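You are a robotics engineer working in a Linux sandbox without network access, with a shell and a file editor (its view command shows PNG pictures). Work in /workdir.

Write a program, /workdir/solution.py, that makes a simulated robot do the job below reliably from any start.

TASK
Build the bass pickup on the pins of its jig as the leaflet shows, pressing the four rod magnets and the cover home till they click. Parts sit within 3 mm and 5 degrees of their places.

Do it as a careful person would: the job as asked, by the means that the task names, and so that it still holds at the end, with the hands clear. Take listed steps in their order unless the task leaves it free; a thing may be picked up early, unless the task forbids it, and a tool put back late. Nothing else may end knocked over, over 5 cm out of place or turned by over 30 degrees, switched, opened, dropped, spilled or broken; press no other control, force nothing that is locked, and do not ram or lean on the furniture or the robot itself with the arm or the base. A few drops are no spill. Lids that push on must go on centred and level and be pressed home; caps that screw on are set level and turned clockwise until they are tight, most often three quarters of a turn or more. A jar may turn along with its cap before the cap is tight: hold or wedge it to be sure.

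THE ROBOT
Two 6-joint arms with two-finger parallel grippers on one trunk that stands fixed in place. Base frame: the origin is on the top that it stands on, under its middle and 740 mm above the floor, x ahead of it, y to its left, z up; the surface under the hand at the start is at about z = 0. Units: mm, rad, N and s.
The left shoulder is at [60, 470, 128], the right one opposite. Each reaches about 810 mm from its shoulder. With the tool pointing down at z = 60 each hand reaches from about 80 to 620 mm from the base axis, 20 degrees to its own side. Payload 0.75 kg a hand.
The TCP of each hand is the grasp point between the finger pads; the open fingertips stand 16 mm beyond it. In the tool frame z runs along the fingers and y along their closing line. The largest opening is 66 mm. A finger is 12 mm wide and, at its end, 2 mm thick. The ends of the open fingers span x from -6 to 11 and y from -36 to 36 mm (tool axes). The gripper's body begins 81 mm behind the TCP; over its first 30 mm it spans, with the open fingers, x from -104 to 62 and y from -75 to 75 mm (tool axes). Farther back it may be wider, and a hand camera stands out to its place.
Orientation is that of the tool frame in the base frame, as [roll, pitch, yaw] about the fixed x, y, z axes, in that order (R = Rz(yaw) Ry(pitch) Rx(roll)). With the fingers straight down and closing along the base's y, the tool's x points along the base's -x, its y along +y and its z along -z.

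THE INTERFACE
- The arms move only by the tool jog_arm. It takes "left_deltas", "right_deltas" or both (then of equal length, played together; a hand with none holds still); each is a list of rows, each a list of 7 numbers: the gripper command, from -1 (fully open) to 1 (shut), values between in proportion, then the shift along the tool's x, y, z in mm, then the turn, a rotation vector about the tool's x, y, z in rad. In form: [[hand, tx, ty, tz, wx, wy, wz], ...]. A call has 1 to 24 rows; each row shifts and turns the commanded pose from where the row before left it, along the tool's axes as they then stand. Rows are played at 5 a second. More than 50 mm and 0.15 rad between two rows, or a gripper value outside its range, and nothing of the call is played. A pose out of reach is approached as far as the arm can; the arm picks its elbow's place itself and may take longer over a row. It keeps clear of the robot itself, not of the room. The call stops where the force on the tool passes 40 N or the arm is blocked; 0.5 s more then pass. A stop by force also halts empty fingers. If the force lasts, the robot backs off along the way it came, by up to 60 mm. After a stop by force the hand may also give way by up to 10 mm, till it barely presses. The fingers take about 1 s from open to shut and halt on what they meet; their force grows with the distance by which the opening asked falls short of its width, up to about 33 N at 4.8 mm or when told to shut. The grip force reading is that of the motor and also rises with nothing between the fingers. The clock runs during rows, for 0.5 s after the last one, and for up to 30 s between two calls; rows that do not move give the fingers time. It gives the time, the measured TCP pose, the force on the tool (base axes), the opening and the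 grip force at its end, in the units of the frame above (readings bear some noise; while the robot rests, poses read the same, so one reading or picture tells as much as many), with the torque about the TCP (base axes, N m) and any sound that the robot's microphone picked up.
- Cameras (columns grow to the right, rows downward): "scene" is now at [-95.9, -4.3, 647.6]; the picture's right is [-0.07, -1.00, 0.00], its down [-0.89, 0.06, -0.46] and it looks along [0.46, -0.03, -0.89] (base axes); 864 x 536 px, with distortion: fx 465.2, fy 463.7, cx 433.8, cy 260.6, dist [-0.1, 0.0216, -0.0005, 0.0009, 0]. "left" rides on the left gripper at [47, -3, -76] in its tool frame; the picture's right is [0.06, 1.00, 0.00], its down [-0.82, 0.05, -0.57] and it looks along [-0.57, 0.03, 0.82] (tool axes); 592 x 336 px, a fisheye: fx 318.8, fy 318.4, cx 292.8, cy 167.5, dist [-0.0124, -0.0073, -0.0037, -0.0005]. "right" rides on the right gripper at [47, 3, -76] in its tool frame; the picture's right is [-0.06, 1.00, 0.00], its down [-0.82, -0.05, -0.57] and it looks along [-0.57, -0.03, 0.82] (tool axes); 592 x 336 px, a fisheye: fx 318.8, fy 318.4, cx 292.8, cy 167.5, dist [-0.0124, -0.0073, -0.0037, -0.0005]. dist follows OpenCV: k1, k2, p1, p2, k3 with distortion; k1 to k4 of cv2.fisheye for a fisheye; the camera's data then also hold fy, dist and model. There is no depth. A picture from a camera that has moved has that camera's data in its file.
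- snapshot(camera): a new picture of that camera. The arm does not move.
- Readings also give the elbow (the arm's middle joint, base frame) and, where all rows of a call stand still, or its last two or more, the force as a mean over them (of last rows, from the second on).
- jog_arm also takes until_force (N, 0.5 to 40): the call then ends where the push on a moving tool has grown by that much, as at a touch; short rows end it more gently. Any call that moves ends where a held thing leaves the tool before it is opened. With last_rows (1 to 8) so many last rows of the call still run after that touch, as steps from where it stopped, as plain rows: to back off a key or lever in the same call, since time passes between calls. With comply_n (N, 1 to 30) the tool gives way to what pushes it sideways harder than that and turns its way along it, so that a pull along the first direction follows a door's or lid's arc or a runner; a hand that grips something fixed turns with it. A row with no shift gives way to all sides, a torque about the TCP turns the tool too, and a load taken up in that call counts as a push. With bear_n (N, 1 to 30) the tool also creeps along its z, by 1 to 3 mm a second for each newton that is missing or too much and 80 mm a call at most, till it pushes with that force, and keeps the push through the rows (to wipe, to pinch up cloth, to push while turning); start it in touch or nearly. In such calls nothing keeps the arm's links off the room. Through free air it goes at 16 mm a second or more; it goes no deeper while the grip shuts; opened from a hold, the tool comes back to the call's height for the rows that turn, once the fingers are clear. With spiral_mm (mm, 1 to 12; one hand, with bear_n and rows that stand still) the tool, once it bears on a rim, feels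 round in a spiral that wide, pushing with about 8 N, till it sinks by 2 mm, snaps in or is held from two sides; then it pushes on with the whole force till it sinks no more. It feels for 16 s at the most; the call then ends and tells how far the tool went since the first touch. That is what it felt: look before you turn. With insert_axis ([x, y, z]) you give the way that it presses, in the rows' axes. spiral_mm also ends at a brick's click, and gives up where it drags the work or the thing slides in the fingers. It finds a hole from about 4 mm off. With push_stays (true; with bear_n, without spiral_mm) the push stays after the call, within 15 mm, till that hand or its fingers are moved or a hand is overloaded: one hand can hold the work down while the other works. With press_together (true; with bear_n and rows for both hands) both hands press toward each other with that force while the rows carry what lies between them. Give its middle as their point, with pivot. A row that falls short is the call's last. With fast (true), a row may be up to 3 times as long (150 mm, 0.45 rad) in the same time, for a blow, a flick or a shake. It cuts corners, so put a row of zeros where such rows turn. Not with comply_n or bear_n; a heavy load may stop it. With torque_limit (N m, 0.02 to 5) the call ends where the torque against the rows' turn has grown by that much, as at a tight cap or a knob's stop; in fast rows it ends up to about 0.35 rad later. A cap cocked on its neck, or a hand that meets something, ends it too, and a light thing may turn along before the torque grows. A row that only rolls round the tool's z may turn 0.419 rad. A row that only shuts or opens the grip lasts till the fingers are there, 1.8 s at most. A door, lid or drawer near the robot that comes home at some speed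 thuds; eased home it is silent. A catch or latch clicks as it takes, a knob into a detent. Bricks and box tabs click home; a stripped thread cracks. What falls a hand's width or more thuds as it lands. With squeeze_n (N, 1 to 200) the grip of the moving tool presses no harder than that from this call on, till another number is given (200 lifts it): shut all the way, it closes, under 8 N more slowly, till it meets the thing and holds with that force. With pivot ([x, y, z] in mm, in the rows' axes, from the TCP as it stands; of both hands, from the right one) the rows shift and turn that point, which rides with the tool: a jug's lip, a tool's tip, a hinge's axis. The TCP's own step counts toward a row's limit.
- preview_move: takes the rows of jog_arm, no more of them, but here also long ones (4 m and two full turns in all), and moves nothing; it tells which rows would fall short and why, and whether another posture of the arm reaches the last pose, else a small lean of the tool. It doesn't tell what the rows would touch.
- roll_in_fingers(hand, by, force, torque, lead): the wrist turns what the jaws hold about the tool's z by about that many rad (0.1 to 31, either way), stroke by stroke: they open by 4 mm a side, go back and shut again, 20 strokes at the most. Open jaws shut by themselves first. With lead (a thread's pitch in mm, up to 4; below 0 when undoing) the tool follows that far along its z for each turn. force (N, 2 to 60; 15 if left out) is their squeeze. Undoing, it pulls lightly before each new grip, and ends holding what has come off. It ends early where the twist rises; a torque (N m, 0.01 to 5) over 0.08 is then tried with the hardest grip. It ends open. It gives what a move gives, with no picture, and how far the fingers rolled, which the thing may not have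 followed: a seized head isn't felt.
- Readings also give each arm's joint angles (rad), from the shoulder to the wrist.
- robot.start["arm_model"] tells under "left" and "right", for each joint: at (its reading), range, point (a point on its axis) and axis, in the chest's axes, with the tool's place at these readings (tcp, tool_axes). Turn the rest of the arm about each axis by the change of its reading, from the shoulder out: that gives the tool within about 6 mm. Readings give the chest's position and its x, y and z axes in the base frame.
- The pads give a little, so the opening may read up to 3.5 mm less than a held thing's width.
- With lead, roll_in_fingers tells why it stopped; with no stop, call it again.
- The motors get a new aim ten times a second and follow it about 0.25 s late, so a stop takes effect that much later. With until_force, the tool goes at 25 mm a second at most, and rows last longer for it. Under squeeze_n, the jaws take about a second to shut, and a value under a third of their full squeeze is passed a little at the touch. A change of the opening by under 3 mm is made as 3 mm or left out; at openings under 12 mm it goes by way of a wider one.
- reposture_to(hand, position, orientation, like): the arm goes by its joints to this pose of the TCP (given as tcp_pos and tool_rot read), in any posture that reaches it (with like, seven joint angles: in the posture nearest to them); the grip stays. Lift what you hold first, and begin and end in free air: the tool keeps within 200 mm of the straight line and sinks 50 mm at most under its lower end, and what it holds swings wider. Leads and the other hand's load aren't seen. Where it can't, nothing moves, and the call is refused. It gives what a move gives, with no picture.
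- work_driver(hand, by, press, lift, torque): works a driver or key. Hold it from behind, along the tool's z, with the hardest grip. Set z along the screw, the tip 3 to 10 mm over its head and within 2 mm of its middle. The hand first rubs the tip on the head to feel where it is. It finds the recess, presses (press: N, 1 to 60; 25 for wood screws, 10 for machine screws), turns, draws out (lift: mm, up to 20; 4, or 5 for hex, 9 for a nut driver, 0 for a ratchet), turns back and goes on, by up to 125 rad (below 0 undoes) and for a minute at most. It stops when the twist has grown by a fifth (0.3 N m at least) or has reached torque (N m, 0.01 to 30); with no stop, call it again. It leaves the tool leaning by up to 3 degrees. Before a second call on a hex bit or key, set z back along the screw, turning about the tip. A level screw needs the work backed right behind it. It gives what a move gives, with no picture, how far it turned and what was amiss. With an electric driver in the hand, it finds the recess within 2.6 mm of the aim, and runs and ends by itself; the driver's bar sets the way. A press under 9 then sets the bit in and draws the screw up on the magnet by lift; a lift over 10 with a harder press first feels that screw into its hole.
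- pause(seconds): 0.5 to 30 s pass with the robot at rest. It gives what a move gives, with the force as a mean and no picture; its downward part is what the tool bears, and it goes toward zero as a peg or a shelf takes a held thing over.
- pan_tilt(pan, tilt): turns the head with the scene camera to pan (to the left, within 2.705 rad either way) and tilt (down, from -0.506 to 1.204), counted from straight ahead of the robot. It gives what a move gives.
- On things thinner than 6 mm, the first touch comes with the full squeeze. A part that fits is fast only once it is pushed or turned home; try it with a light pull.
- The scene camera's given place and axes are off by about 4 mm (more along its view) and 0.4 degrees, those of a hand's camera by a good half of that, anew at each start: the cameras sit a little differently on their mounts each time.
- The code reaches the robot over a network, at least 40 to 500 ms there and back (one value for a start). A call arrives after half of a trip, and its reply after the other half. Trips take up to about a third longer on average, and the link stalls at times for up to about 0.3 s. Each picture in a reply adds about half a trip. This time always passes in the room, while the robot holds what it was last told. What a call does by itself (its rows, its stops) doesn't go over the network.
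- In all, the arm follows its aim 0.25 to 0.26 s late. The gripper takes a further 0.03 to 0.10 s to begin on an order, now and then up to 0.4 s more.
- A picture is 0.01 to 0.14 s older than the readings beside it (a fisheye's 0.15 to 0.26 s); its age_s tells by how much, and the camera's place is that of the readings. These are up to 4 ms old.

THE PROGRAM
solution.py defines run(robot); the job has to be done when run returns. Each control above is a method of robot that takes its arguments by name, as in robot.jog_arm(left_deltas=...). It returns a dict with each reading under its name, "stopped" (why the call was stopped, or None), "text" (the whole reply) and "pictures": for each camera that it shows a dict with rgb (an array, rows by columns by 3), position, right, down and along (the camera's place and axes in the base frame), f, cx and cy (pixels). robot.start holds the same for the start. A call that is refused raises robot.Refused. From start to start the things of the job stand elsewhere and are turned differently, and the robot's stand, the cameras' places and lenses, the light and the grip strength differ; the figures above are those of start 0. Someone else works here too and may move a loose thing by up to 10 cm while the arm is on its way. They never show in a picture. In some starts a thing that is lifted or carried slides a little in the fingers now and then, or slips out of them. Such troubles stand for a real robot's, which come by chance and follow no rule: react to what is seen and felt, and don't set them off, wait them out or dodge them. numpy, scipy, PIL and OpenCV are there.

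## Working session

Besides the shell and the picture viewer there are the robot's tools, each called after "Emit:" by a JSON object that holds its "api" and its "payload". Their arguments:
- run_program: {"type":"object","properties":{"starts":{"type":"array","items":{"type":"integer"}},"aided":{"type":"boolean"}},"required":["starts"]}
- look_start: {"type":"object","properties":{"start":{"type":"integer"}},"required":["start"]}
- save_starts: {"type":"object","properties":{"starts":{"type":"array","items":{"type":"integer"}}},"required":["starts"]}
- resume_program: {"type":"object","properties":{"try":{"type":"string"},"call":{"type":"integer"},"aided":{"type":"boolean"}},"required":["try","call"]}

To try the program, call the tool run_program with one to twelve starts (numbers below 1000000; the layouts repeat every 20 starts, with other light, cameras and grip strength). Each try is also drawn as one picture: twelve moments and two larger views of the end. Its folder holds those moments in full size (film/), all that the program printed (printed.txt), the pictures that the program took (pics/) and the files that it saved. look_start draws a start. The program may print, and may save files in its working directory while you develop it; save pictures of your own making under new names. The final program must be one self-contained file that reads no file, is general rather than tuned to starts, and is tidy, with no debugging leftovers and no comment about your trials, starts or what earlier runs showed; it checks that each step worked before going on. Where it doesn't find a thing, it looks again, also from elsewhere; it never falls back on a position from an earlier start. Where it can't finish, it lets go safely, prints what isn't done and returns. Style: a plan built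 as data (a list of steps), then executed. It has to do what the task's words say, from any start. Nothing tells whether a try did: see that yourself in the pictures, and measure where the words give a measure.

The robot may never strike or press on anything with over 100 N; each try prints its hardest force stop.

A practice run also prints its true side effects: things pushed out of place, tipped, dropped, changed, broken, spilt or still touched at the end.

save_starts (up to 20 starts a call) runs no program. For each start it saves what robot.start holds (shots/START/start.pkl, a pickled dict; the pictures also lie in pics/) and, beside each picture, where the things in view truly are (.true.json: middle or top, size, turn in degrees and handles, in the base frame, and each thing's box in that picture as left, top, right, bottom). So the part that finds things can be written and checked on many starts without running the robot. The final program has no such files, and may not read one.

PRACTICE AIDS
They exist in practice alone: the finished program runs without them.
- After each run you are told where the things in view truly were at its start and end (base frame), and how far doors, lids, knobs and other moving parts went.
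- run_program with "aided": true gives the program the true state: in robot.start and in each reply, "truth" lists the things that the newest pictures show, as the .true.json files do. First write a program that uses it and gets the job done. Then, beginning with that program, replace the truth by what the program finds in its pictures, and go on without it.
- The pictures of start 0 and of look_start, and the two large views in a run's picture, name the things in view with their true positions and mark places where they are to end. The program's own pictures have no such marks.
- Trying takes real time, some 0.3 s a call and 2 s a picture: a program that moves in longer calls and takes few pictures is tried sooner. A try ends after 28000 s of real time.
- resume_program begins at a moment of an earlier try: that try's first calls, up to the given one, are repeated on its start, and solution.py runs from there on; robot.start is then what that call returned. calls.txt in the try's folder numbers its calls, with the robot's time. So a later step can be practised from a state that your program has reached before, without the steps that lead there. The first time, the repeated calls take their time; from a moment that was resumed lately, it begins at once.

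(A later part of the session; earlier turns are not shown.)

```bash
cd /workdir; ls; ls dev; wc -l dev/*.py; cat dev/p1_geom.py
```

```text
dev
pics
runs
shots
solution.py
start0
v
an1.py
an2.py
an3.py
an4.py
an5.py
armerr.py
armerr2.py
armerr3.py
dv.py
e_views.py
exp2.py
exp_common.py
fing.py
fits.pkl
geo.py
kin0.py
p1_geom.py
p2_shapes.py
p3_view.py
plot.py
   12 dev/an1.py
   19 dev/an2.py
   10 dev/an3.py
   16 dev/an4.py
   13 dev/an5.py
    9 dev/armerr.py
   25 dev/armerr2.py
   21 dev/armerr3.py
   16 dev/dv.py
   30 dev/e_views.py
   47 dev/exp2.py
   32 dev/exp_common.py
   41 dev/fing.py
   73 dev/geo.py
   27 dev/kin0.py
  164 dev/p1_geom.py
  116 dev/p2_shapes.py
  144 dev/p3_view.py
   28 dev/plot.py
  843 total
import cv2
import numpy as np
from scipy import ndimage
from scipy.spatial import ConvexHull

UP = np.array([0.0, 0.0, 1.0])
DEG = np.pi / 180


# ---------------------------------------------------------------- geometry

def turn(vector):
    return cv2.Rodrigues(np.asarray(vector, float).reshape(3, 1))[0]


def turn_vector(rotation):
    skew = np.array([rotation[2, 1] - rotation[1, 2], rotation[0, 2] - rotation[2, 0],
                     rotation[1, 0] - rotation[0, 1]]) / 2
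    if np.trace(rotation) > 2.99:
        return skew * (1 + skew @ skew / 6)
    return cv2.Rodrigues(np.ascontiguousarray(rotation))[0].ravel()


def about_x(angle):
    c, s = np.cos(angle), np.sin(angle)
    return np.array([[1, 0, 0], [0, c, -s], [0, s, c]])


def about_y(angle):
    c, s = np.cos(angle), np.sin(angle)
    return np.array([[c, 0, s], [0, 1, 0], [-s, 0, c]])


def about_z(angle):
    c, s = np.cos(angle), np.sin(angle)
    return np.array([[c, -s, 0], [s, c, 0], [0, 0, 1]])


def frame(position=(0, 0, 0), rotation=np.eye(3)):
    pose = np.eye(4)
    pose[:3, :3] = rotation
    pose[:3, 3] = position
    return pose


def inverse(pose):
    return frame(-pose[:3, :3].T @ pose[:3, 3], pose[:3, :3].T)


def apply(pose, points):
    return np.asarray(points, float) @ pose[:3, :3].T + pose[:3, 3]


def shifted(pose, shift):
    return frame(pose[:3, 3] + shift, pose[:3, :3])


def nudged(pose, step):
    """The pose moved by step[:3] and turned about its own origin by step[3:], in the outer axes."""
    return frame(pose[:3, 3] + step[:3], turn(step[3:]) @ pose[:3, :3])


def offset(pose, reference):
    """The step that nudges the reference to the pose."""
    return np.r_[pose[:3, 3] - reference[:3, 3], turn_vector(pose[:3, :3] @ reference[:3, :3].T)]


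def flat(x, y, z, yaw):
    return frame((x, y, z), about_z(yaw))


def yaw_of(pose):
    return np.arctan2(pose[1, 0], pose[0, 0])


def tilt_of(pose):
    return np.arccos(np.clip(pose[2, 2], -1, 1))


def wrap(angle, period=2 * np.pi):
    return (angle + period / 2) % period - period / 2


def norm(vector):
    return float(np.linalg.norm(vector))


def unit(vectors):
    return vectors / np.maximum(np.linalg.norm(vectors, axis=-1, keepdims=True), 1e-9)


def cross_matrix(v):
    return np.array([[0, -v[2], v[1]], [v[2], 0, -v[0]], [-v[1], v[0], 0]])


def tool_axes(heading, lean=0.0):
    """Fingers down, the camera looking toward the heading; a positive lean raises the camera's side."""
    return about_z(heading) @ about_y(np.pi + lean)


class Chain:
    """The kinematics of one arm: waist, shoulder, elbow and a wrist of three meeting axes."""

    JOINTS = [0, 1, 3, 4, 5, 6]

    def __init__(self, model, chest):
        at = np.array(model["at"])[self.JOINTS]
        points = np.array(model["point"])[self.JOINTS] + chest
        self.limits = np.array(model["range"])[self.JOINTS]
        self.side = np.sign(model["axis"][0][2])
        self.shoulder = points[1]
        self.upper = norm(points[2] - points[1])
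        self.fore = norm(points[4] - points[2])
        self.hand = norm(np.array(model["tcp"]) + chest - points[4])
        azimuth = self.side * at[0]
        outward = np.array([np.cos(azimuth), np.sin(azimuth), 0])
        self.crank = np.arctan2((points[2] - points[1]) @ outward, points[2, 2] - points[1, 2]) - at[1]

    def links(self, q):
        """The tool's pose, and each joint's axis and a point on it."""
        waist = about_z(self.side * q[0])
        fore = waist @ about_y(q[1] + q[2])
        rolled = fore @ about_z(self.side * q[3])
        tool = rolled @ about_y(q[4]) @ about_z(self.side * q[5])
        bend = q[1] + self.crank
        elbow = self.shoulder + waist @ [self.upper * np.sin(bend), 0, self.upper * np.cos(bend)]
        wrist = elbow + self.fore * fore[:, 2]
        axes = np.array([self.side * UP, waist[:, 1], waist[:, 1], self.side * fore[:, 2], rolled[:, 1],
                         self.side * tool[:, 2]])
        points = np.array([self.shoulder, self.shoulder, elbow, wrist, wrist, wrist])
        return frame(wrist + self.hand * tool[:, 2], tool), axes, points

    def pose(self, q):
        return self.links(q)[0]

    def jacobian(self, q, point):
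        _, axes, points = self.links(q)
        return np.hstack([np.cross(axes, point - points), axes]).T

    def joints(self, pose, near=None):
        """The elbow-up angles for a pose, limits aside; None beyond the arm's length."""
        reach = pose[:3, 3] - self.hand * pose[:3, 2] - self.shoulder
        azimuth = np.arctan2(reach[1], reach[0])
        cosine = (reach @ reach - self.upper ** 2 - self.fore ** 2) / (2 * self.upper * self.fore)
        if abs(cosine) >= 1:
            return None
        bend = np.arccos(cosine)
        upper = (np.arctan2(np.hypot(*reach[:2]), reach[2])
                 - np.arctan2(self.fore * np.sin(bend), self.upper + self.fore * cosine))
        wrist = (about_z(azimuth) @ about_y(upper + bend)).T @ pose[:3, :3]
        q = np.array([self.side * azimuth, upper - self.crank, bend + self.crank,
                      self.side * np.arctan2(wrist[1, 2], wrist[0, 2]),
                      np.arctan2(np.hypot(wrist[0, 2], wrist[1, 2]), wrist[2, 2]),
                      self.side * np.arctan2(wrist[2, 1], -wrist[2, 0])])
        if near is not None:
            q[5] = near[5] + wrap(q[5] - near[5])
        return q

    def slack(self, q):
        """How far the angles are from their ends, a stretched elbow and a straight wrist."""
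        if q is None:
            return -1.0
        return min((q - self.limits[:, 0]).min(), (self.limits[:, 1] - q).min(),
                   q[2] - self.crank - 0.2, q[4] - 0.25, 2.0 - abs(q[3]))
```

```bash
cd /workdir; cat dev/p2_shapes.py; cat dev/p3_view.py
```

```text
# ---------------------------------------------------------------- shapes

def oval(length, width, spacing=2.0, x=0.0, y=0.0):
    """Points and outward normals round an oval with half-circle ends."""
    radius, half = width / 2, (length - width) / 2
    count = max(6, int(np.pi * radius / spacing))
    angles = (np.arange(count) + 0.5) / count * np.pi - np.pi / 2
    normals = np.c_[np.cos(angles), np.sin(angles)]
    points = normals * radius + [half, 0]
    count = int(2 * half / spacing)
    if count:
        along = half - (np.arange(count) + 0.5) / count * 2 * half
        points = np.r_[points, np.c_[along, np.full(count, radius)]]
        normals = np.r_[normals, np.tile([0.0, 1.0], (count, 1))]
    return np.r_[points, -points] + [x, y], np.r_[normals, -normals]


def circle(diameter, x=0.0, y=0.0):
    return oval(diameter, diameter, 1.5, x, y)


def oblong(length, width, spacing=2.5):
    rows = []
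    for size, other, normal in ((length, width, (0.0, 1.0)), (width, length, (1.0, 0.0))):
        count = int(size / spacing)
        along = ((np.arange(count) + 0.5) / count - 0.5) * size
        rows.append(np.c_[np.outer(along, normal[::-1]) + np.multiply(normal, other / 2),
                          np.tile(normal, (count, 1))])
    rows = np.vstack(rows)
    return np.r_[rows[:, :2], -rows[:, :2]], np.r_[rows[:, 2:], -rows[:, 2:]]


class Shape:
    """A thing as the cameras see it: edges between faces, upright rods, and convex solids that hide."""

    def __init__(self):
        self.edges = np.zeros((0, 14))
        self.rods = []
        self.solids = []

    def rim(self, outline, z, facing=1, hole=False, weight=1.0, wall=0.0):
        """The edge of a face that looks up or down; wall is the height of the wall beside it."""
        points, normals = outline
        count = len(points)
        sides = np.c_[-normals if hole else normals, np.zeros(count)]
        rows = np.c_[points, np.full(count, z), np.cross(UP, sides), np.tile(facing * UP, (count, 1)), sides,
                     np.full(count, weight), np.full(count, wall)]
        self.edges = np.r_[self.edges, rows]
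        return self

    def solid(self, outline, bottom, top):
        points, normals = outline
        keep = np.unique(np.round(normals * 4), axis=0, return_index=True)[1]
        planes = np.c_[normals[keep], np.zeros(len(keep)), -(points[keep] * normals[keep]).sum(axis=1)]
        self.solids.append(np.r_[planes, [[0, 0, 1, -top], [0, 0, -1, bottom]]])
        return self

    def block(self, outline, bottom, top, foot_weight=0.3):
        self.rim(outline, top, wall=top - bottom).solid(outline, bottom, top)
        return self.rim(outline, bottom, -1, weight=foot_weight) if foot_weight else self

    def rod(self, diameter, x, y, bottom, top, weight=1.0):
        self.rods.append((np.array([x, y, bottom]), np.array([x, y, top]), diameter / 2, weight))
        return self

    def add(self, other, pose):
        rotation = pose[:3, :3]
        edges = other.edges.copy()
        edges[:, :12] = (edges[:, :12].reshape(-1, 4, 3) @ rotation.T).reshape(-1, 12)
        edges[:, :3] += pose[:3, 3]
        self.edges = np.r_[self.edges, edges]
        self.rods += [(apply(pose, a), apply(pose, b), radius, weight) for a, b, radius, weight in other.rods]
        self.solids += moved_solids(other.solids, pose)
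        return self

    def outline(self, eye, others=()):
        """The edge points seen from the eye, their tangents and their weights."""
        edges = self.edges
        sight = unit(eye - edges[:, :3])
        face, side = (sight * edges[:, 6:9]).sum(axis=1), (sight * edges[:, 9:12]).sum(axis=1)
        thin_wall = (side > 0) & (face > 0) & (np.abs(side * edges[:, 13] - 1.2) < 0.9)
        rows = [np.c_[edges[:, :6], edges[:, 12] * np.where(thin_wall, 0.3, 1)][(face > 0.05) | (side > 0.08)]]
        for bottom, top, radius, weight in self.rods:
            axis = unit(top - bottom)
            aside = unit(np.cross(axis, eye - bottom)) * radius
            count = max(2, int(norm(np.cross(top - bottom, unit(eye - bottom))) / 1.2))
            middle = bottom + np.outer((np.arange(count) + 0.5) / count, top - bottom)
            rows.append(np.c_[np.r_[middle + aside, middle - aside], np.tile(np.r_[axis, weight], (2 * count, 1))])
        rows = np.vstack(rows)
        rows = rows[~hidden(rows[:, :3], eye, self.solids, -0.6) & ~hidden(rows[:, :3], eye, others, 0.8)]
        return rows[:, :3], rows[:, 3:6], rows[:, 6]


def moved_solids(solids, pose):
    back = inverse(pose)
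    return [planes @ back for planes in solids]


def hull(points):
    return np.unique(np.round(ConvexHull(points).equations, 6), axis=0)


def hidden(points, eye, solids, growth):
    """Which points lie behind any of the convex solids, each grown by so many mm."""
    result = np.zeros(len(points), bool)
    for planes in solids:
        start = points @ planes[:, :3].T + planes[:, 3] - growth
        rate = (eye - points) @ planes[:, :3].T
        rate[np.abs(rate) < 1e-9] = 1e-9
        crossing = -start / rate
        enter = np.where(rate < 0, crossing, 0).max(axis=1, initial=0)
        leave = np.where(rate > 0, crossing, 1).min(axis=1, initial=1)
        result |= enter < leave
    return result


# ---------------------------------------------------------------- pictures

class View:
    """One picture with its camera; poses of things are given in the camera's axes."""

    def __init__(self, picture):
        self.rgb = np.asarray(picture["rgb"], np.float32)
        self.smooth = cv2.GaussianBlur(self.rgb, (0, 0), 0.7)
        left, _, right = np.linalg.svd(np.array([picture["right"], picture["down"], picture["along"]]).T)
        self.pose = frame(picture["position"], left @ right)
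        self.focal = np.array([picture["f"], picture.get("fy", picture["f"])])
        self.centre = np.array([picture["cx"], picture["cy"]])
        self.dist = np.r_[picture.get("dist", []), np.zeros(5)][:5]
        self.fisheye = picture.get("model") == "fisheye"

    def project(self, points):
        k = self.dist
        if self.fisheye:
            radius = np.maximum(np.hypot(points[..., 0], points[..., 1]), 1e-9)
            angle = np.arctan2(radius, points[..., 2])
            square = np.minimum(angle ** 2, 1.7)
            bent = angle * (1 + square * (k[0] + square * (k[1] + square * (k[2] + square * k[3]))))
            return points[..., :2] * (bent / radius)[..., None] * self.focal + self.centre
        depth = np.maximum(points[..., 2], 1e-3)
        x, y = points[..., 0] / depth, points[..., 1] / depth
        square = np.minimum(x * x + y * y, 2.5)
        radial = 1 + square * (k[0] + square * (k[1] + square * k[4]))
        bent = np.stack([x * radial + 2 * k[2] * x * y + k[3] * (square + 2 * x * x),
                         y * radial + k[2] * (square + 2 * y * y) + 2 * k[3] * x * y], axis=-1)
        return bent * self.focal + self.centre

    def inside(self, pixels, border=3):
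        height, width = self.rgb.shape[:2]
        return ((pixels > border) & (pixels < [width - 1 - border, height - 1 - border])).all(axis=-1)

    def colours(self, pixels, image=None):
        return cv2.remap(self.smooth if image is None else image, pixels.astype(np.float32), None,
                         cv2.INTER_LINEAR, borderMode=cv2.BORDER_REPLICATE)

    def contour(self, shape, pose, blockers=(), border=3):
        """A shape's visible edge points: in its own axes, as pixels, their pixel normals, their weights."""
        back = inverse(pose)
        points, tangents, weights = shape.outline(back[:3, 3], moved_solids(blockers, back))
        pixels = self.project(apply(pose, points))
        along = self.project(apply(pose, points + 0.1 * tangents)) - pixels
        keep = self.inside(pixels, border)
        spacing = np.minimum(np.linalg.norm(along, axis=1) * 10, 1)
        return points[keep], pixels[keep], (unit(along)[:, ::-1] * [1, -1])[keep], (weights * spacing)[keep]

    def edge_offsets(self, pixels, normals, reach):
        """How far along each normal the likeliest edge lies, and its strength."""
        steps = np.arange(-reach - 1.5, reach + 1.6, 0.5)
        line = pixels[:, None] + normals[:, None] * steps[:, None]
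        aside = (normals[:, ::-1] * [0.8, -0.8])[:, None]
        profile = (self.colours(line + aside) + self.colours(line - aside)) / 2
        slope = np.linalg.norm(profile[:, 2:] - profile[:, :-2], axis=2)
        before, here, after = slope[:, :-2], slope[:, 1:-1], slope[:, 2:]
        steps = steps[2:-2]
        peaks = np.where((here >= before) & (here > after), here, 0)
        best = (np.sqrt(peaks) * np.exp(-0.5 * (steps / reach) ** 2)).argmax(axis=1)
        at = np.arange(len(pixels)), best
        bend = np.minimum(before[at] - 2 * here[at] + after[at], -1e-6)
        return steps[best] + 0.25 * np.clip((before[at] - after[at]) / bend, -1, 1), peaks[at]

    def pixel_rates(self, pose, points, normals):
        """Pixels moved along the normals for each unit of a nudge of the pose."""
        seen = apply(pose, points)
        pixels = self.project(seen)
        rates = np.stack([((self.project(seen + 0.01 * axis) - pixels) * normals).sum(axis=1) * 100
                          for axis in np.eye(3)], axis=1)
        return np.c_[rates, np.cross(seen - pose[:3, 3], rates)]

    def refine(self, shape, pose, prior, spread, blockers=(), reaches=(6, 4, 3, 2, 2, 1.5, 1.5)):
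        """Fits a shape's edges to the picture's, given a prior pose and its covariance."""
        stiffness = np.linalg.inv(spread)
        fit = Fit(pose, np.zeros((6, 6)), 0.0, 0.0)
        for reach in reaches:
            points, pixels, normals, weights = self.contour(shape, pose, blockers)
            if len(points) < 6:
                return Fit(pose, np.zeros((6, 6)), 0.0, 0.0)
            offsets, strength = self.edge_offsets(pixels, normals, reach)
            rates = self.pixel_rates(pose, points, normals)
            trust = weights * np.clip((strength - 2) / 10, 0, 1)
            drift, step = offset(pose, prior), np.zeros(6)
            for scale in (reach / 2, reach / 3, max(reach / 4, 0.45)):
                heed = EDGE_WEIGHT * trust / (1 + ((offsets - rates @ step) / scale) ** 2) ** 2
                information = rates.T @ (rates * heed[:, None])
                step = np.linalg.solve(information + stiffness, rates.T @ (heed * offsets) - stiffness @ drift)
            pose = nudged(pose, step)
            support = float((trust * np.exp(-0.5 * ((offsets - rates @ step) / 0.8) ** 2)).sum())
            fit = Fit(pose, information, support / weights.sum(), support)
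        return fit

    def likely_shifts(self, shape, pose, spread, blockers, count):
        """The nudges within the prior that slide the shape's outline onto the most edges."""
        points, pixels, normals, weights = self.contour(shape, pose, blockers, border=-20)
        if len(points) < 6:
            return []
        middle = points.mean(axis=0, keepdims=True)
        rates = np.vstack([self.pixel_rates(pose, middle, axis[None]) for axis in np.eye(2)])
        scatter = rates @ spread @ rates.T + np.eye(2)
        spans = np.minimum(3 * np.sqrt(np.diag(scatter)), 70)
        grid = np.stack(np.meshgrid(*[np.arange(-span, span + 1, 1.5) for span in spans]), axis=-1)
        gradients = [cv2.GaussianBlur(cv2.Sobel(self.rgb, cv2.CV_32F, dx, 1 - dx) / 8, (0, 0), 1.3) for dx in (1, 0)]
        score = np.zeros(grid.shape[:2])
        for i in range(0, len(points), 1 + len(points) // 120):
            across, down = (self.colours(pixels[i] + grid, image) for image in gradients)
            normal = np.linalg.norm(across * normals[i, 0] + down * normals[i, 1], axis=2)
            tangent = np.linalg.norm(across * normals[i, 1] - down * normals[i, 0], axis=2)
            score += weights[i] * np.tanh(np.maximum(normal - tangent, 0) / 8) * self.inside(pixels[i] + grid, 0)
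        score *= np.exp(-0.03 * ((grid @ np.linalg.inv(scatter)) * grid).sum(axis=2))
        peaks = np.argwhere((score == ndimage.maximum_filter(score, 5)) & (score > 0))
        peaks = sorted(peaks, key=lambda at: -score[tuple(at)])[:count]
        return [spread @ rates.T @ np.linalg.solve(scatter, grid[tuple(at)]) for at in peaks]

    def locate(self, shape, prior, spread, blockers=(), tries=3):
        """The best fit of a shape that is expected near the prior pose."""
        steps = [np.zeros(6)] + self.likely_shifts(shape, prior, spread, blockers, tries)
        fits = [self.refine(shape, nudged(prior, step), prior, spread, blockers) for step in steps]
        stiffness = np.linalg.inv(spread)

        def merit(fit):
            drift = offset(fit.pose, prior)
            return np.sqrt(fit.support * fit.match) * np.exp(-0.008 * drift @ stiffness @ drift)
        best = max(fits, key=merit)
        return max(best, self.refine(shape, best.pose, prior, spread, blockers, (8, 5, 3, 2, 1.5, 1.5)), key=merit)


EDGE_WEIGHT = 0.5


class Fit:
    """A fitted pose, what the picture tells of it, and the share and number of its edges that were found."""

    def __init__(self, pose, information, match, support):
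        self.pose, self.information, self.match, self.support = pose, information, match, support


def spread_of(shift, angle, rotation=np.eye(3)):
    """The covariance of a pose from its errors along and about the given axes (mm, degrees)."""
    axes = np.kron(np.eye(2), rotation)
    return axes @ np.diag(np.r_[np.ones(3) * shift, np.ones(3) * angle * DEG] ** 2) @ axes.T
```

```bash
cd /workdir; cat dev/dv.py; cat dev/exp2.py; cat dev/e_views.py; cat dev/geo.py
```

```text
import pickle,glob,sys,json,os,time
for f in ['p1_geom','p2_shapes','p3_view']: exec(open('/workdir/dev/'+f+'.py').read())
from plot import *
np.set_printoptions(precision=2,suppress=True,linewidth=200)
def rpose(r,h):
    a=r[h+'_tool_rot'];return frame(r[h+'_tcp_pos'],about_z(a[2])@about_y(a[1])@about_x(a[0]))
def draw(v,items,scale=2,box=None,label=''):
    im=cv2.resize(v.rgb[:,:,::-1].astype(np.uint8),None,fx=scale,fy=scale,interpolation=cv2.INTER_CUBIC)
    for k,(shape,pose,bl) in enumerate(items):
        _,px,_,w=v.contour(shape,pose,bl)
        for p,ww in zip(px,w):
            c=[(0,255,0),(255,0,255),(0,255,255),(255,255,0)][k%4] if ww>0.35 else (0,0,255)
            cv2.circle(im,tuple(int(x) for x in ((p+0.5)*scale-0.5)*16),12,c,-1,cv2.LINE_AA,4)
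    if box: im=im[int(box[1]*scale):int(box[3]*scale),int(box[0]*scale):int(box[2]*scale)].copy()
    cv2.putText(im,label,(4,im.shape[0]-6),0,0.5,(0,255,255),1,cv2.LINE_AA)
    return im
import pickle
LOG=[]
def rpose(r,h):
    a=r[h+'_tool_rot'];return frame(r[h+'_tcp_pos'],about_z(a[2])@about_y(a[1])@about_x(a[0]))
def euler(R): return [float(np.arctan2(R[2,1],R[2,2])),float(-np.arcsin(R[2,0])),float(np.arctan2(R[1,0],R[0,0]))]
class A:
    def __init__(s,robot,h):
        s.robot=robot;s.h=h;s.r=robot.start;s.k=Chain(robot.start['arm_model'][h],np.array(robot.start['chest position']));s.cmd=rpose(s.r,h);s.g=-1.
    def rows(s,poses):
        out=[];c=s.cmd
        for p in poses:
            d=inverse(c)@p;out.append([float(x) for x in np.r_[s.g,d[:3,3],turn_vector(d[:3,:3])]]);c=p
        return out
    def play(s,poses,tag='',**kw):
        for i in range(0,len(poses),24):
            s.r=r=s.robot.jog_arm(**{s.h+'_deltas':s.rows(poses[i:i+24])},**kw);s.cmd=poses[i:i+24][-1]
            LOG.append(dict(h=s.h,tag=tag,cmd=s.cmd,r={k:v for k,v in r.items() if k!='pictures'}))
            short=[v for k,v in r.items() if 'out of reach' in k]
            if r['stopped'] or short:
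                print(tag,'STOP',r['stopped'],short);s.cmd=rpose(r,s.h);return False
        return True
    def path(s,T,step=35):
        q0=s.k.joints(s.cmd);q1=s.k.joints(T)
        if s.k.slack(q1)<0.03: return None
        n=1
        while True:
            P=[s.k.pose(q0+(q1-q0)*i/n) for i in range(n+1)]
            o=np.array([offset(b,a) for a,b in zip(P,P[1:])])
            if np.linalg.norm(o[:,:3],axis=1).max()<step and np.linalg.norm(o[:,3:],axis=1).max()<0.14: return P[1:]
            n+=1
    def go(s,T,tag='',still=2,check=True):
        P=s.path(T)
        if P is None: print(tag,'no ik');return False
        if check:
            sub=P[::-max(1,-(-len(P)//24))][::-1]
            r=s.robot.preview_move(**{s.h+'_deltas':s.rows(sub)})
            if 'short' in r['text']: print(tag,r['text'][:150]);return False
        return s.play(P+[P[-1]]*still,tag)
    def snap(s,tag='',cam=None):
        cam=cam or s.h
        r=s.robot.snapshot(camera=cam)
        LOG.append(dict(h=s.h,tag=tag,pic=r['pictures'][cam],cam=cam,cmd=s.cmd,truth=r.get('truth'),r={k:v for k,v in s.r.items() if k!='pictures'}))
    def park(s):
        s.go(s.k.pose([0.0,-0.55,1.9,0,1.6,0]),'park')
def run(robot):
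    try: run_(robot)
    finally: pickle.dump(dict(start=robot.start,log=LOG),open('log.pkl','wb'))
def run_(robot):
    R=A(robot,'right');L=A(robot,'left')
    L.park();R.park();print(robot.pan_tilt(pan=0,tilt=1.05)['head pan, tilt']);R.snap('scene','scene')
    tr=LOG[-1]['truth'];T={t['name']:t for t in tr}
    jig={-95.9:(376,-64),-102.2:(314,29),-97.2:(274,35),-103.8:(325,-28),-98.1:(361,-68)}
    J=np.array(jig[round(robot.start['pictures']['scene']['position'][0],1)],float)
    def views(a,tag,xy,z,vs):
        for yaw,lean,d in vs:
            Rm=tool_axes(yaw*DEG,lean*DEG)
            tip=np.r_[xy,z]-Rm@np.array([-0.45*d,0,d])
            tip[2]=max(tip[2],z+25+0.5*abs(lean))
            if a.go(frame(tip-Rm[:,2]*16,Rm),tag): a.snap(tag)
    def over(a,xy):
        a.go(shifted(a.cmd,[0,0,max(0,110-a.cmd[2,3])]),'up',0)
        az=np.arctan2(*(xy-a.k.shoulder[:2])[::-1]);far=norm(xy-a.k.shoulder[:2])>520
        return a.go(frame(np.r_[xy,120],tool_axes(az,-0.4 if far else 0)),'over',0)
    for a,s in((R,1),(L,-1)):
        over(a,np.array([230,-s*200.]))
        for g in(-1,-0.5,0,0.4,0.72,1,-1):
            a.g=g;a.play([a.cmd]*7);a.snap('finger')
        if over(a,J):
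            views(a,'jig',J,30,[(s*y,l,d) for y,l,d in[(0,0,70),(45,0,50),(90,0,50),(90,-25,50),(135,0,50),(-20,20,50),(-60,20,50),(-90,20,40),(-90,45,40),(-60,45,40),(-120,40,40),(-90,0,60),(30,-25,50),(90,-38,40)]])
        names=['copper coil','oval pickup cover','magnet rack'] if s>0 else ['long bobbin plate','short bobbin plate']
        for t in [T[n] for n in names]+[t for t in tr if t['name']=='rod magnet' and t['centre'][0]<400 and s>0][:2]:
            xy=np.array(t['centre'][:2])
            if not over(a,xy): continue
            az=np.arctan2(*(xy-a.k.shoulder[:2])[::-1])/DEG
            y=az+wrap(t['yaw']-az+(90 if t['name']=='rod magnet' else 0),180)
            views(a,t['name'],xy,15,[(y,0,60),(y,0,25),(y,-30,30),(y+60,0,30),(y-90,15,30),(y+180*np.sign(az-y),30,30)])
        over(a,np.array([230,-s*300.]));a.park()
from dv import *
CAL={'009_start10left':[-0.28,1.09,1.47],'009_start10right':[-0.39,-0.94,2.73],'009_start11left':[0.33,-2.15,-1.37],'009_start11right':[2.44,-1.78,-10.89],'009_start4left':[0.24,0.07,-0.06],'009_start4right':[-3.99,-1.02,5.9]}
def fingers(w):
    out=[]
    for s in(1,-1):
        P=[]
        for d in(0,60):
            for x in(8.3+0.19*d,-1.6-0.35*d):
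                for y in(0.1*d*(x<0),2+0.46*d): P.append([x,s*(w/2+y),16-d])
        out.append(hull(np.array(P)))
        out.append(hull(np.array([[x,s*(w/2+y),z] for x in(-25,22) for y in(6,45) for z in(-16,-60)])))
    return out
def fix(outline_fn,*a):
    return outline_fn(*a)
def jig(p):
    L,W,H,bl,bw,bh,px,pd,ph,sx,sy,sd=p
    s=Shape().block(oblong(L,W,L/66.5),0,H,0.15).block(oblong(bl,bw,bl/46.5),H,bh,0)
    for a in(1,-1):
        s.rod(pd,a*px,0,bh+0.5,bh+ph)
        for b in(1,-1): s.rim(oval(sd,sd,sd/5.2,a*sx,b*sy),H+0.3,weight=0.5)
    return s
def plate(L,W,t,pitch,d,ex=0,ed=0,foot=0.3):
    s=Shape().block(oval(L,W,2.0*L/round(L/5)/5*W/W),0,t,foot)
    for k in range(4): s.rim(oval(d,d,d/6.7,(k-1.5)*pitch,0),t,hole=True,wall=2)
    if ex:
        for a in(1,-1): s.rim(oval(ed,ed,ed/4,a*ex,0),t,hole=True,wall=2)
    return s
MODELS={'jig':(jig,[170,80,10,116,20,30,50,4,6,75,30,8],{6:50.}),
 'long bobbin plate':(lambda p:plate(*p),[112,32,2,19,10,50,4.5],{0:112.,2:2.}),
 'short bobbin plate':(lambda p:plate(*p),[83,26,2,19,10],{3:19.,2:2.}),
 'oval pickup cover':(lambda p:plate(*p),[89,32,15,19,11],{3:19.}),
 'copper coil':(lambda p:Shape().block(oval(p[0],p[1]),0,p[2]).rim(oval(p[3],p[4]),p[2],hole=True,wall=11),[82,25,11,69,12],{0:82.})}
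JIG={'009_start4':(314,29),'009_start10':(274,35),'009_start11':(325,-28)}
D=[]
for run in JIG:
    d=pickle.load(open('../runs/'+run+'/log.pkl','rb'))
    tr={t['name']:t for t in [e for e in d['log'] if e['tag']=='scene'][0]['truth']}
    for e in d['log']:
        if 'pic' in e and e['tag'] in MODELS:
            v=View(e['pic']);h=e['h'];tool=rpose(e['r'],h)
            ct=inverse(v.pose)@tool@frame(CAL[run+h])
            if e['tag']=='jig':W=flat(*JIG[run],0,np.pi/2)
            else: t=tr[e['tag']];W=flat(*t['centre'][:2],t['foot_top_z'][0],t['yaw']*DEG)
            pr=ct@inverse(tool)@W
            D.append(dict(run=run,h=h,tag=e['tag'],v=v,ct=ct,tool=tool,W=W,prior=pr,bl=moved_solids(fingers(66),ct),q=e['r'][h+'_joint angles'],cmd=e['cmd'],model=d['start']['arm_model'][h]))
if __name__=='__main__':
  for tag,(fn,p,fixed) in MODELS.items():
    p=np.array(p,float);S=[d for d in D if d['tag']==tag];sp=spread_of(8,4)
    t0=time.time()
    for d in S: d['fit']=d['v'].locate(fn(p),d['prior'],sp,d['bl'])
    print(tag,len(S),'t',(time.time()-t0)/len(S))
    for it in range(8):
        sh=fn(p);H=np.eye(len(p))*0.02;g=np.zeros(len(p))
        if it in(2,4):
            for d in S: d['fit']=d['v'].locate(sh,d['prior'],sp,d['bl'])
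        var=[fn(p+1e-4*e) for e in np.eye(len(p))]
        for d in S:
            v=d['v'];d['fit']=f=v.refine(sh,d['fit'].pose,d['prior'],sp,d['bl'],(4,3,2))
            if f.match<0.3 and it>2: continue
            X,px,n,w=v.contour(sh,f.pose,d['bl']);rc=4 if it<4 else 2
            off,st=v.edge_offsets(px,n,rc);A=v.pixel_rates(f.pose,X,n);B=[]
            for s2 in var:
                X2,px2,_,_=v.contour(s2,f.pose,d['bl'])
                B.append(((px2-px)*n).sum(1)*1e4 if len(px2)==len(px) and np.abs(px2-px).max()<0.01 else np.zeros(len(px)))
            B=np.array(B).T;ww=w*np.clip((st-2)/10,0,1)/(1+(off/(rc/2.5))**2)**2
            Ai=np.linalg.inv(A.T@(A*ww[:,None])+np.linalg.inv(sp));AB=A.T@(B*ww[:,None])
            H+=B.T@(B*ww[:,None])-AB.T@Ai@AB;g+=B.T@(ww*off)-AB.T@Ai@(A.T@(ww*off))
        for k,val in fixed.items():H[k,k]+=1e6;g[k]+=1e6*(val-p[k])
        p+=np.linalg.solve(H,g)
    print('   ',p,'\n   match',np.array([d['fit'].match for d in S]))
    MODELS[tag]=(fn,p,fixed)
    grid([draw(d['v'],[(fn(p),d['fit'].pose,d['bl'])],1.5,(120,0,470,250),'%.2f'%d['fit'].match) for d in S[::max(1,len(S)//9)][:9]],3,'../v/g_%s.png'%tag.split()[0])
  pickle.dump([{k:(x if k!='fit' else (x.pose,x.information,x.match)) for k,x in d.items() if k!='v'} for d in D],open('fits.pkl','wb'))
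```

```bash
cd /workdir; ls shots/0 shots/0/pics; cat shots/0/pics/000_scene.true.json | head -c 5000; echo; cat dev/armerr3.py; cat dev/fing.py; cat dev/plot.py
```

```text
shots/0:
pics
start.pkl

shots/0/pics:
000_left.json
000_left.png
000_left.true.json
000_right.json
000_right.png
000_right.true.json
000_scene.json
000_scene.png
000_scene.true.json
{"time_s": 0.0, "things": [{"name": "long bobbin plate", "centre": [326.0, 187.0, 17.0], "size": [112.0, 32.0, 2.0], "yaw": -94.0, "tilt": 0, "foot_top_z": [16.0, 18.0], "box": [270, 205, 337, 223]}, {"name": "copper coil", "centre": [407.0, 69.0, 6.0], "size": [82.0, 25.0, 11.0], "yaw": -7.0, "tilt": 0, "foot_top_z": [0.0, 11.0], "box": [366, 155, 385, 196]}, {"name": "short bobbin plate", "centre": [406.0, 181.0, 17.0], "size": [83.0, 26.0, 2.0], "yaw": -94.0, "tilt": 0, "foot_top_z": [16.0, 18.0], "box": [286, 169, 334, 182]}, {"name": "rod magnet", "centre": [297.0, 49.0, 5.0], "size": [10.0, 10.0, 19.0], "yaw": 12.0, "tilt": 90, "foot_top_z": [-1.0, 10.0], "box": [383, 224, 395, 233]}, {"name": "rod magnet", "centre": [460.0, -171.0, 5.0], "size": [10.0, 10.0, 19.0], "yaw": -114.0, "tilt": 90, "foot_top_z": [-1.0, 10.0], "box": [505, 139, 513, 150]}, {"name": "rod magnet", "centre": [459.0, -259.0, 5.0], "size": [10.0, 10.0, 19.0], "yaw": -48.0, "tilt": 90, "foot_top_z": [-2.0, 11.0], "box": [551, 138, 562, 147]}, {"name": "rod magnet", "centre": [516.0, -124.0, 5.0], "size": [10.0, 10.0, 19.0], "yaw": -24.0, "tilt": 90, "foot_top_z": [-1.0, 10.0], "box": [474, 120, 485, 126]}, {"name": "oval pickup cover", "centre": [184.0, 5.0, 8.0], "size": [89.0, 32.0, 15.0], "yaw": -115.0, "tilt": 0, "foot_top_z": [0.0, 15.0], "box": [390, 273, 447, 308]}, {"name": "ribbed parts board", "centre": [366.0, 184.0, 8.0], "size":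 [150.0, 150.0, 16.0], "yaw": -94.0, "tilt": 0, "foot_top_z": [0.0, 16.0], "box": [256, 162, 356, 239]}, {"name": "magnet rack", "centre": [430.0, -279.0, 7.0], "size": [150.0, 50.0, 13.0], "yaw": -51.0, "tilt": 0, "foot_top_z": [0.0, 13.0], "box": [532, 125, 608, 188]}, {"name": "leaflet", "centre": [657.0, -37.0, 133.0], "size": [420.0, 193.0, 265.0], "yaw": -95.0, "tilt": 0, "foot_top_z": [0.0, 265.0], "box": [299, -37, 555, 111]}]}
from dv import *
from scipy.optimize import least_squares
D=[d for d in pickle.load(open('fits.pkl','rb')) if d['tag']=='jig' and d['fit'][2]>0.8]
np.set_printoptions(precision=2)
for run in sorted(set(d['run'] for d in D)):
    S=[d for d in D if d['run']==run]
    for d in S:
        d['k']=Chain(d['model'],np.array([0,0,128.]));d['qq']=d['k'].joints(d['tool']);d['dir']=np.sign(d['k'].joints(d['cmd'])-d['qq'])
    for mode in(1,):
        def errs(x):
            W=S[0]['W']@flat(x[0],x[1],0,x[2]*DEG);out=[]
            for d in S:
                o=3+(d['h']=='left')*12
                pred=d['k'].pose(d['qq']+x[o:o+6]*DEG);true=W@inverse(d['fit'][0])@d['ct']@frame(x[o+6:o+9],turn(x[o+9:o+12]*DEG))
                out.append(offset(true,pred))
            return np.array(out)
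        s=least_squares(lambda x:np.r_[(errs(x)*[1,1,1,200,200,200]).ravel(),x[3:]*np.tile([.3]*6+[.1]*3+[2]*3,2)],np.zeros(27))
        E=errs(s.x)*[1,1,1,1/DEG,1/DEG,1/DEG]
        print(run,mode,'jig',s.x[:3],'rms',E.std(0),'max',np.abs(E).max(0));print('   R',s.x[3:9],s.x[9:15]);print('   L',s.x[15:21],s.x[21:27])
        if run[-2:]=='11':
            for d,e in zip(S,E): print(d['h'][0],d['qq'],e,'%.2f'%d['fit'][2])
from dv import *
from scipy.optimize import least_squares
# finger silhouettes: lines A->A2 (outer), A->B (tip), B->B2 (inner)
def lines(p,w,s):
    xa,xb,zt,ax,ay,bx,by,th=p
    A=np.array([xa,s*(w/2+th),zt]);A0=np.array([xa,s*w/2,zt]);B=np.array([xb,s*w/2,zt])
    return [(A+np.array([ax,s*ay,-1])*3,A+np.array([ax,s*ay,-1])*28),(A0+(B-A0)*0.25,A0+(B-A0)*0.8),(B+np.array([bx,s*by,-1])*4,B+np.array([bx,s*by,-1])*35)]
def pts(p,w):
    X=[];T=[]
    for s in(1,-1):
        for (a,b),n in zip(lines(p,w,s),(14,5,14)):
            X.append(a+np.outer(np.linspace(0,1,n),b-a));T.append(np.tile(unit(b-a),(n,1)))
    return np.vstack(X),np.vstack(T)
D=[]
for run in ['009_start4','009_start10','009_start11']:
    for e in pickle.load(open('../runs/'+run+'/log.pkl','rb'))['log']:
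        if 'pic' in e and e['tag']=='finger':
            v=View(e['pic']);h=e['h'];w=e['r'][h+'_opening']
            if run[-1]=='4' and h=='right':print(w,e['r'][h+'_grip_force'],end='; ')
            if w>15: D.append((run+h,v,inverse(v.pose)@rpose(e['r'],h),w))
keys=sorted(set(d[0] for d in D));print(inverse(D[0][2]),inverse(D[-1][2]))
x=np.r_[5.5,-3.5,16,0.2,0.45,-0.05,0.0,1.5,np.zeros(3*len(keys))]
for it,reach in enumerate([14,10,6,4,3,2,2]):
    M=[]
    for k,v,T,w in D:
        o=x[8+3*keys.index(k):][:3];X,t=pts(x[:8],w);u=v.project(apply(T,X+o));n=unit(v.project(apply(T,X+o+0.1*t))-u)[:,::-1]*[1,-1]
        off,st=v.edge_offsets(u,n,reach);M.append((u+n*off[:,None],n,np.clip((st-4)/10,0,1)))
    def res(x):
        r=[]
        for (k,v,T,w),(u,n,ww) in zip(D,M):
            o=x[8+3*keys.index(k):][:3];r.append(((v.project(apply(T,pts(x[:8],w)[0]+o))-u)*n).sum(1)*ww)
        return np.r_[np.concatenate(r),x[8:]/2*0.3,(x[2]-16)*3,(x[7]-1.5)*1]
    s=least_squares(res,x,loss='cauchy',f_scale=max(0.4,reach/5));x=s.x
    print(x[:8],np.median(np.abs(s.fun)))
print(keys);print(x[8:].reshape(-1,3))
ims=[]
for k,v,T,w in [D[0],D[3],D[-1],D[-2]]:
    im=cv2.resize(v.rgb[:,:,::-1].astype(np.uint8),None,fx=3,fy=3,interpolation=cv2.INTER_CUBIC)
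    for p in v.project(apply(T,pts(x[:8],w)[0]+x[8+3*keys.index(k):][:3])): cv2.circle(im,tuple(int(c) for c in (p+.5)*3-.5),1,(0,255,0),-1)
    ims.append(im[240:660,400:1350])
grid(ims,2,'../v/a.png')
import cv2,numpy as np
COL=[(200,0,0),(0,0,220),(0,150,0),(0,150,200),(180,0,180),(120,120,0),(0,0,0)]
def panel(series,title='',w=560,h=300):
    im=np.full((h,w,3),255,np.uint8)
    xs=np.concatenate([np.asarray(s[0],float) for s in series]);ys=np.concatenate([np.asarray(s[1],float) for s in series])
    x0,x1,y0,y1=xs.min(),xs.max()+1e-9,ys.min(),ys.max()+1e-9
    f=lambda x,y:(int(40+(x-x0)/(x1-x0)*(w-50)),int(h-20-(y-y0)/(y1-y0)*(h-40)))
    def ticks(a,b):
        s=10**np.floor(np.log10((b-a)/3));s*=[1,2,5][int(np.searchsorted([8,16],(b-a)/s))]
        return np.arange(np.ceil(a/s)*s,b,s)
    for t in ticks(y0,y1):
        cv2.line(im,f(x0,t),f(x1,t),(220,220,220));cv2.putText(im,'%g'%round(t,4),(2,f(x0,t)[1]+4),0,0.35,(0,0,0))
    for t in ticks(x0,x1):
        cv2.line(im,f(t,y0),f(t,y1),(220,220,220));cv2.putText(im,'%g'%round(t,4),(f(t,y0)[0]-8,h-5),0,0.35,(0,0,0))
    for k,s in enumerate(series):
        p=[f(x,y) for x,y in zip(s[0],s[1])]
        if len(s)<3:
            for a,b in zip(p,p[1:]):cv2.line(im,a,b,COL[k%7],1,cv2.LINE_AA)
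        for a in p:cv2.circle(im,a,2,COL[k%7],-1)
    cv2.putText(im,title,(45,14),0,0.45,(0,0,0))
    return im
def grid(ims,n,path=None):
    h=max(i.shape[0] for i in ims);w=max(i.shape[1] for i in ims)
    ims=[cv2.copyMakeBorder(i,0,h-i.shape[0],0,w-i.shape[1],cv2.BORDER_CONSTANT) for i in ims]
    ims=list(ims)+[np.zeros_like(ims[0])]*(-len(ims)%n)
    g=np.vstack([np.hstack(ims[i:i+n]) for i in range(0,len(ims),n)])
    if path:cv2.imwrite(path,g)
    return g
```

View /workdir/start0/pics/000_scene.png

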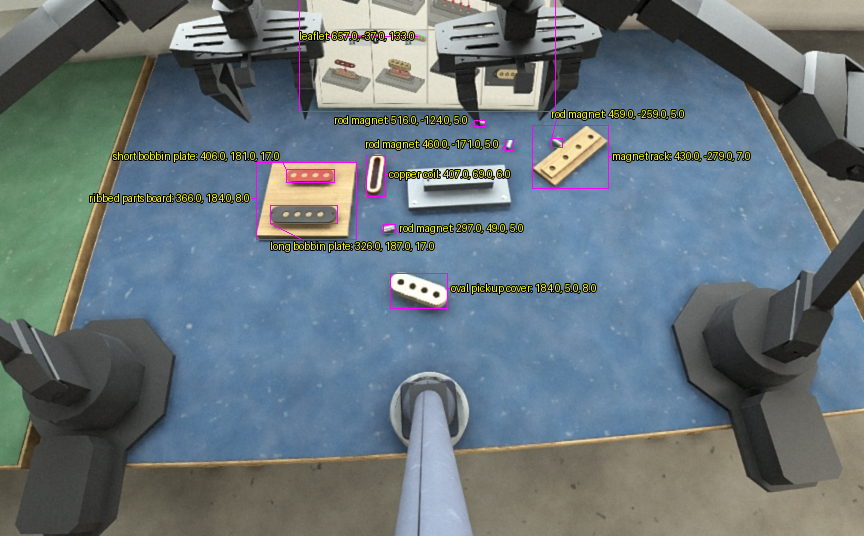

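```bash
cd /workdir; ls v; ls runs; python3 -c "
import json
print(json.dumps(json.load(open('shots/0/pics/000_right.json')))[:800])
import pickle
d=pickle.load(open('shots/0/start.pkl','rb'))
print([k for k in d]); print(d['arm_model']['right'])
"
```

```text
a.png
b.png
g_copper.png
g_jig.png
g_long.png
g_oval.png
g_short.png
leaf.png
m0.png
m1.png
m2.png
m3.png
m4.png
s0_coil.png
s0_cover.png
s0_jig.png
s0_long.png
s0_magnet.png
s0_rack.png
s0_scene.png
s0_short.png
s2_coil.png
s2_cover.png
s2_jig.png
s2_long.png
s2_magnet.png
s2_rack.png
s2_scene.png
s2_short.png
002_start17
003_start0
004_start0
005_start0
006_start0
007_start0
008_start0
008_start2
009_start10
009_start11
009_start4
{"position": [223.5, -100.1, 356.1], "right": [0.0607, 0.9981, -0.0101], "down": [0.8202, -0.0441, 0.5704], "along": [0.5688, -0.043, -0.8213], "f": 318.8, "cx": 292.8, "cy": 167.5, "fy": 318.4, "dist": [-0.0124, -0.0073, -0.0037, -0.0005], "model": "fisheye", "age_s": 0.235}
['stopped', 'text', 'time', 'left_tcp_pos', 'left_tool_rot', 'left_ft_force', 'left_wrist_torque', 'left_opening', 'left_grip_force', 'left_joint angles', 'left_elbow', 'right_tcp_pos', 'right_tool_rot', 'right_ft_force', 'right_wrist_torque', 'right_opening', 'right_grip_force', 'right_joint angles', 'right_elbow', 'chest position', 'chest axes', 'head pan, tilt', 'pictures', 'arm_model']
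{'at': [1.04755, 0.26005, 0.0, 1.04877, 0.0014, 1.84411, 1.04894], 'range': [[-3.05433, 3.05433], [-1.81514, 1.22173], [0.0, 0.0], [0.03491, 3.10669], [-3.05433, 3.05433], [-1.8326, 2.19911], [-3.05433, 3.05433]], 'point': [[60.0, -470.0, -48.0], [60.0, -470.0, 0.0], [60.0, -470.0, 0.0], [127.3, -353.3, 274.6], [223.8, -186.0, 326.4], [272.1, -102.3, 352.3], [271.4, -103.3, 247.6]], 'axis': [[0.0, 0.0, 1.0], [-0.8662, 0.4997, 0.0], [0.0, 0.0, 0.0], [-0.8662, 0.4997, 0.0], [0.4826, 0.8367, 0.259], [-0.8664, 0.4994, 0.0013], [-0.0068, -0.0093, -0.9999]], 'slides': [False, False, False, False, False, False, False], 'tcp': [270.8, -104.2, 152.6], 'tool_axes': [[-1.0, 0.0018, 0.006], [0.0017, 1.0, -0.0093], [-0.006, -0.0093, -0.9999]]}
```

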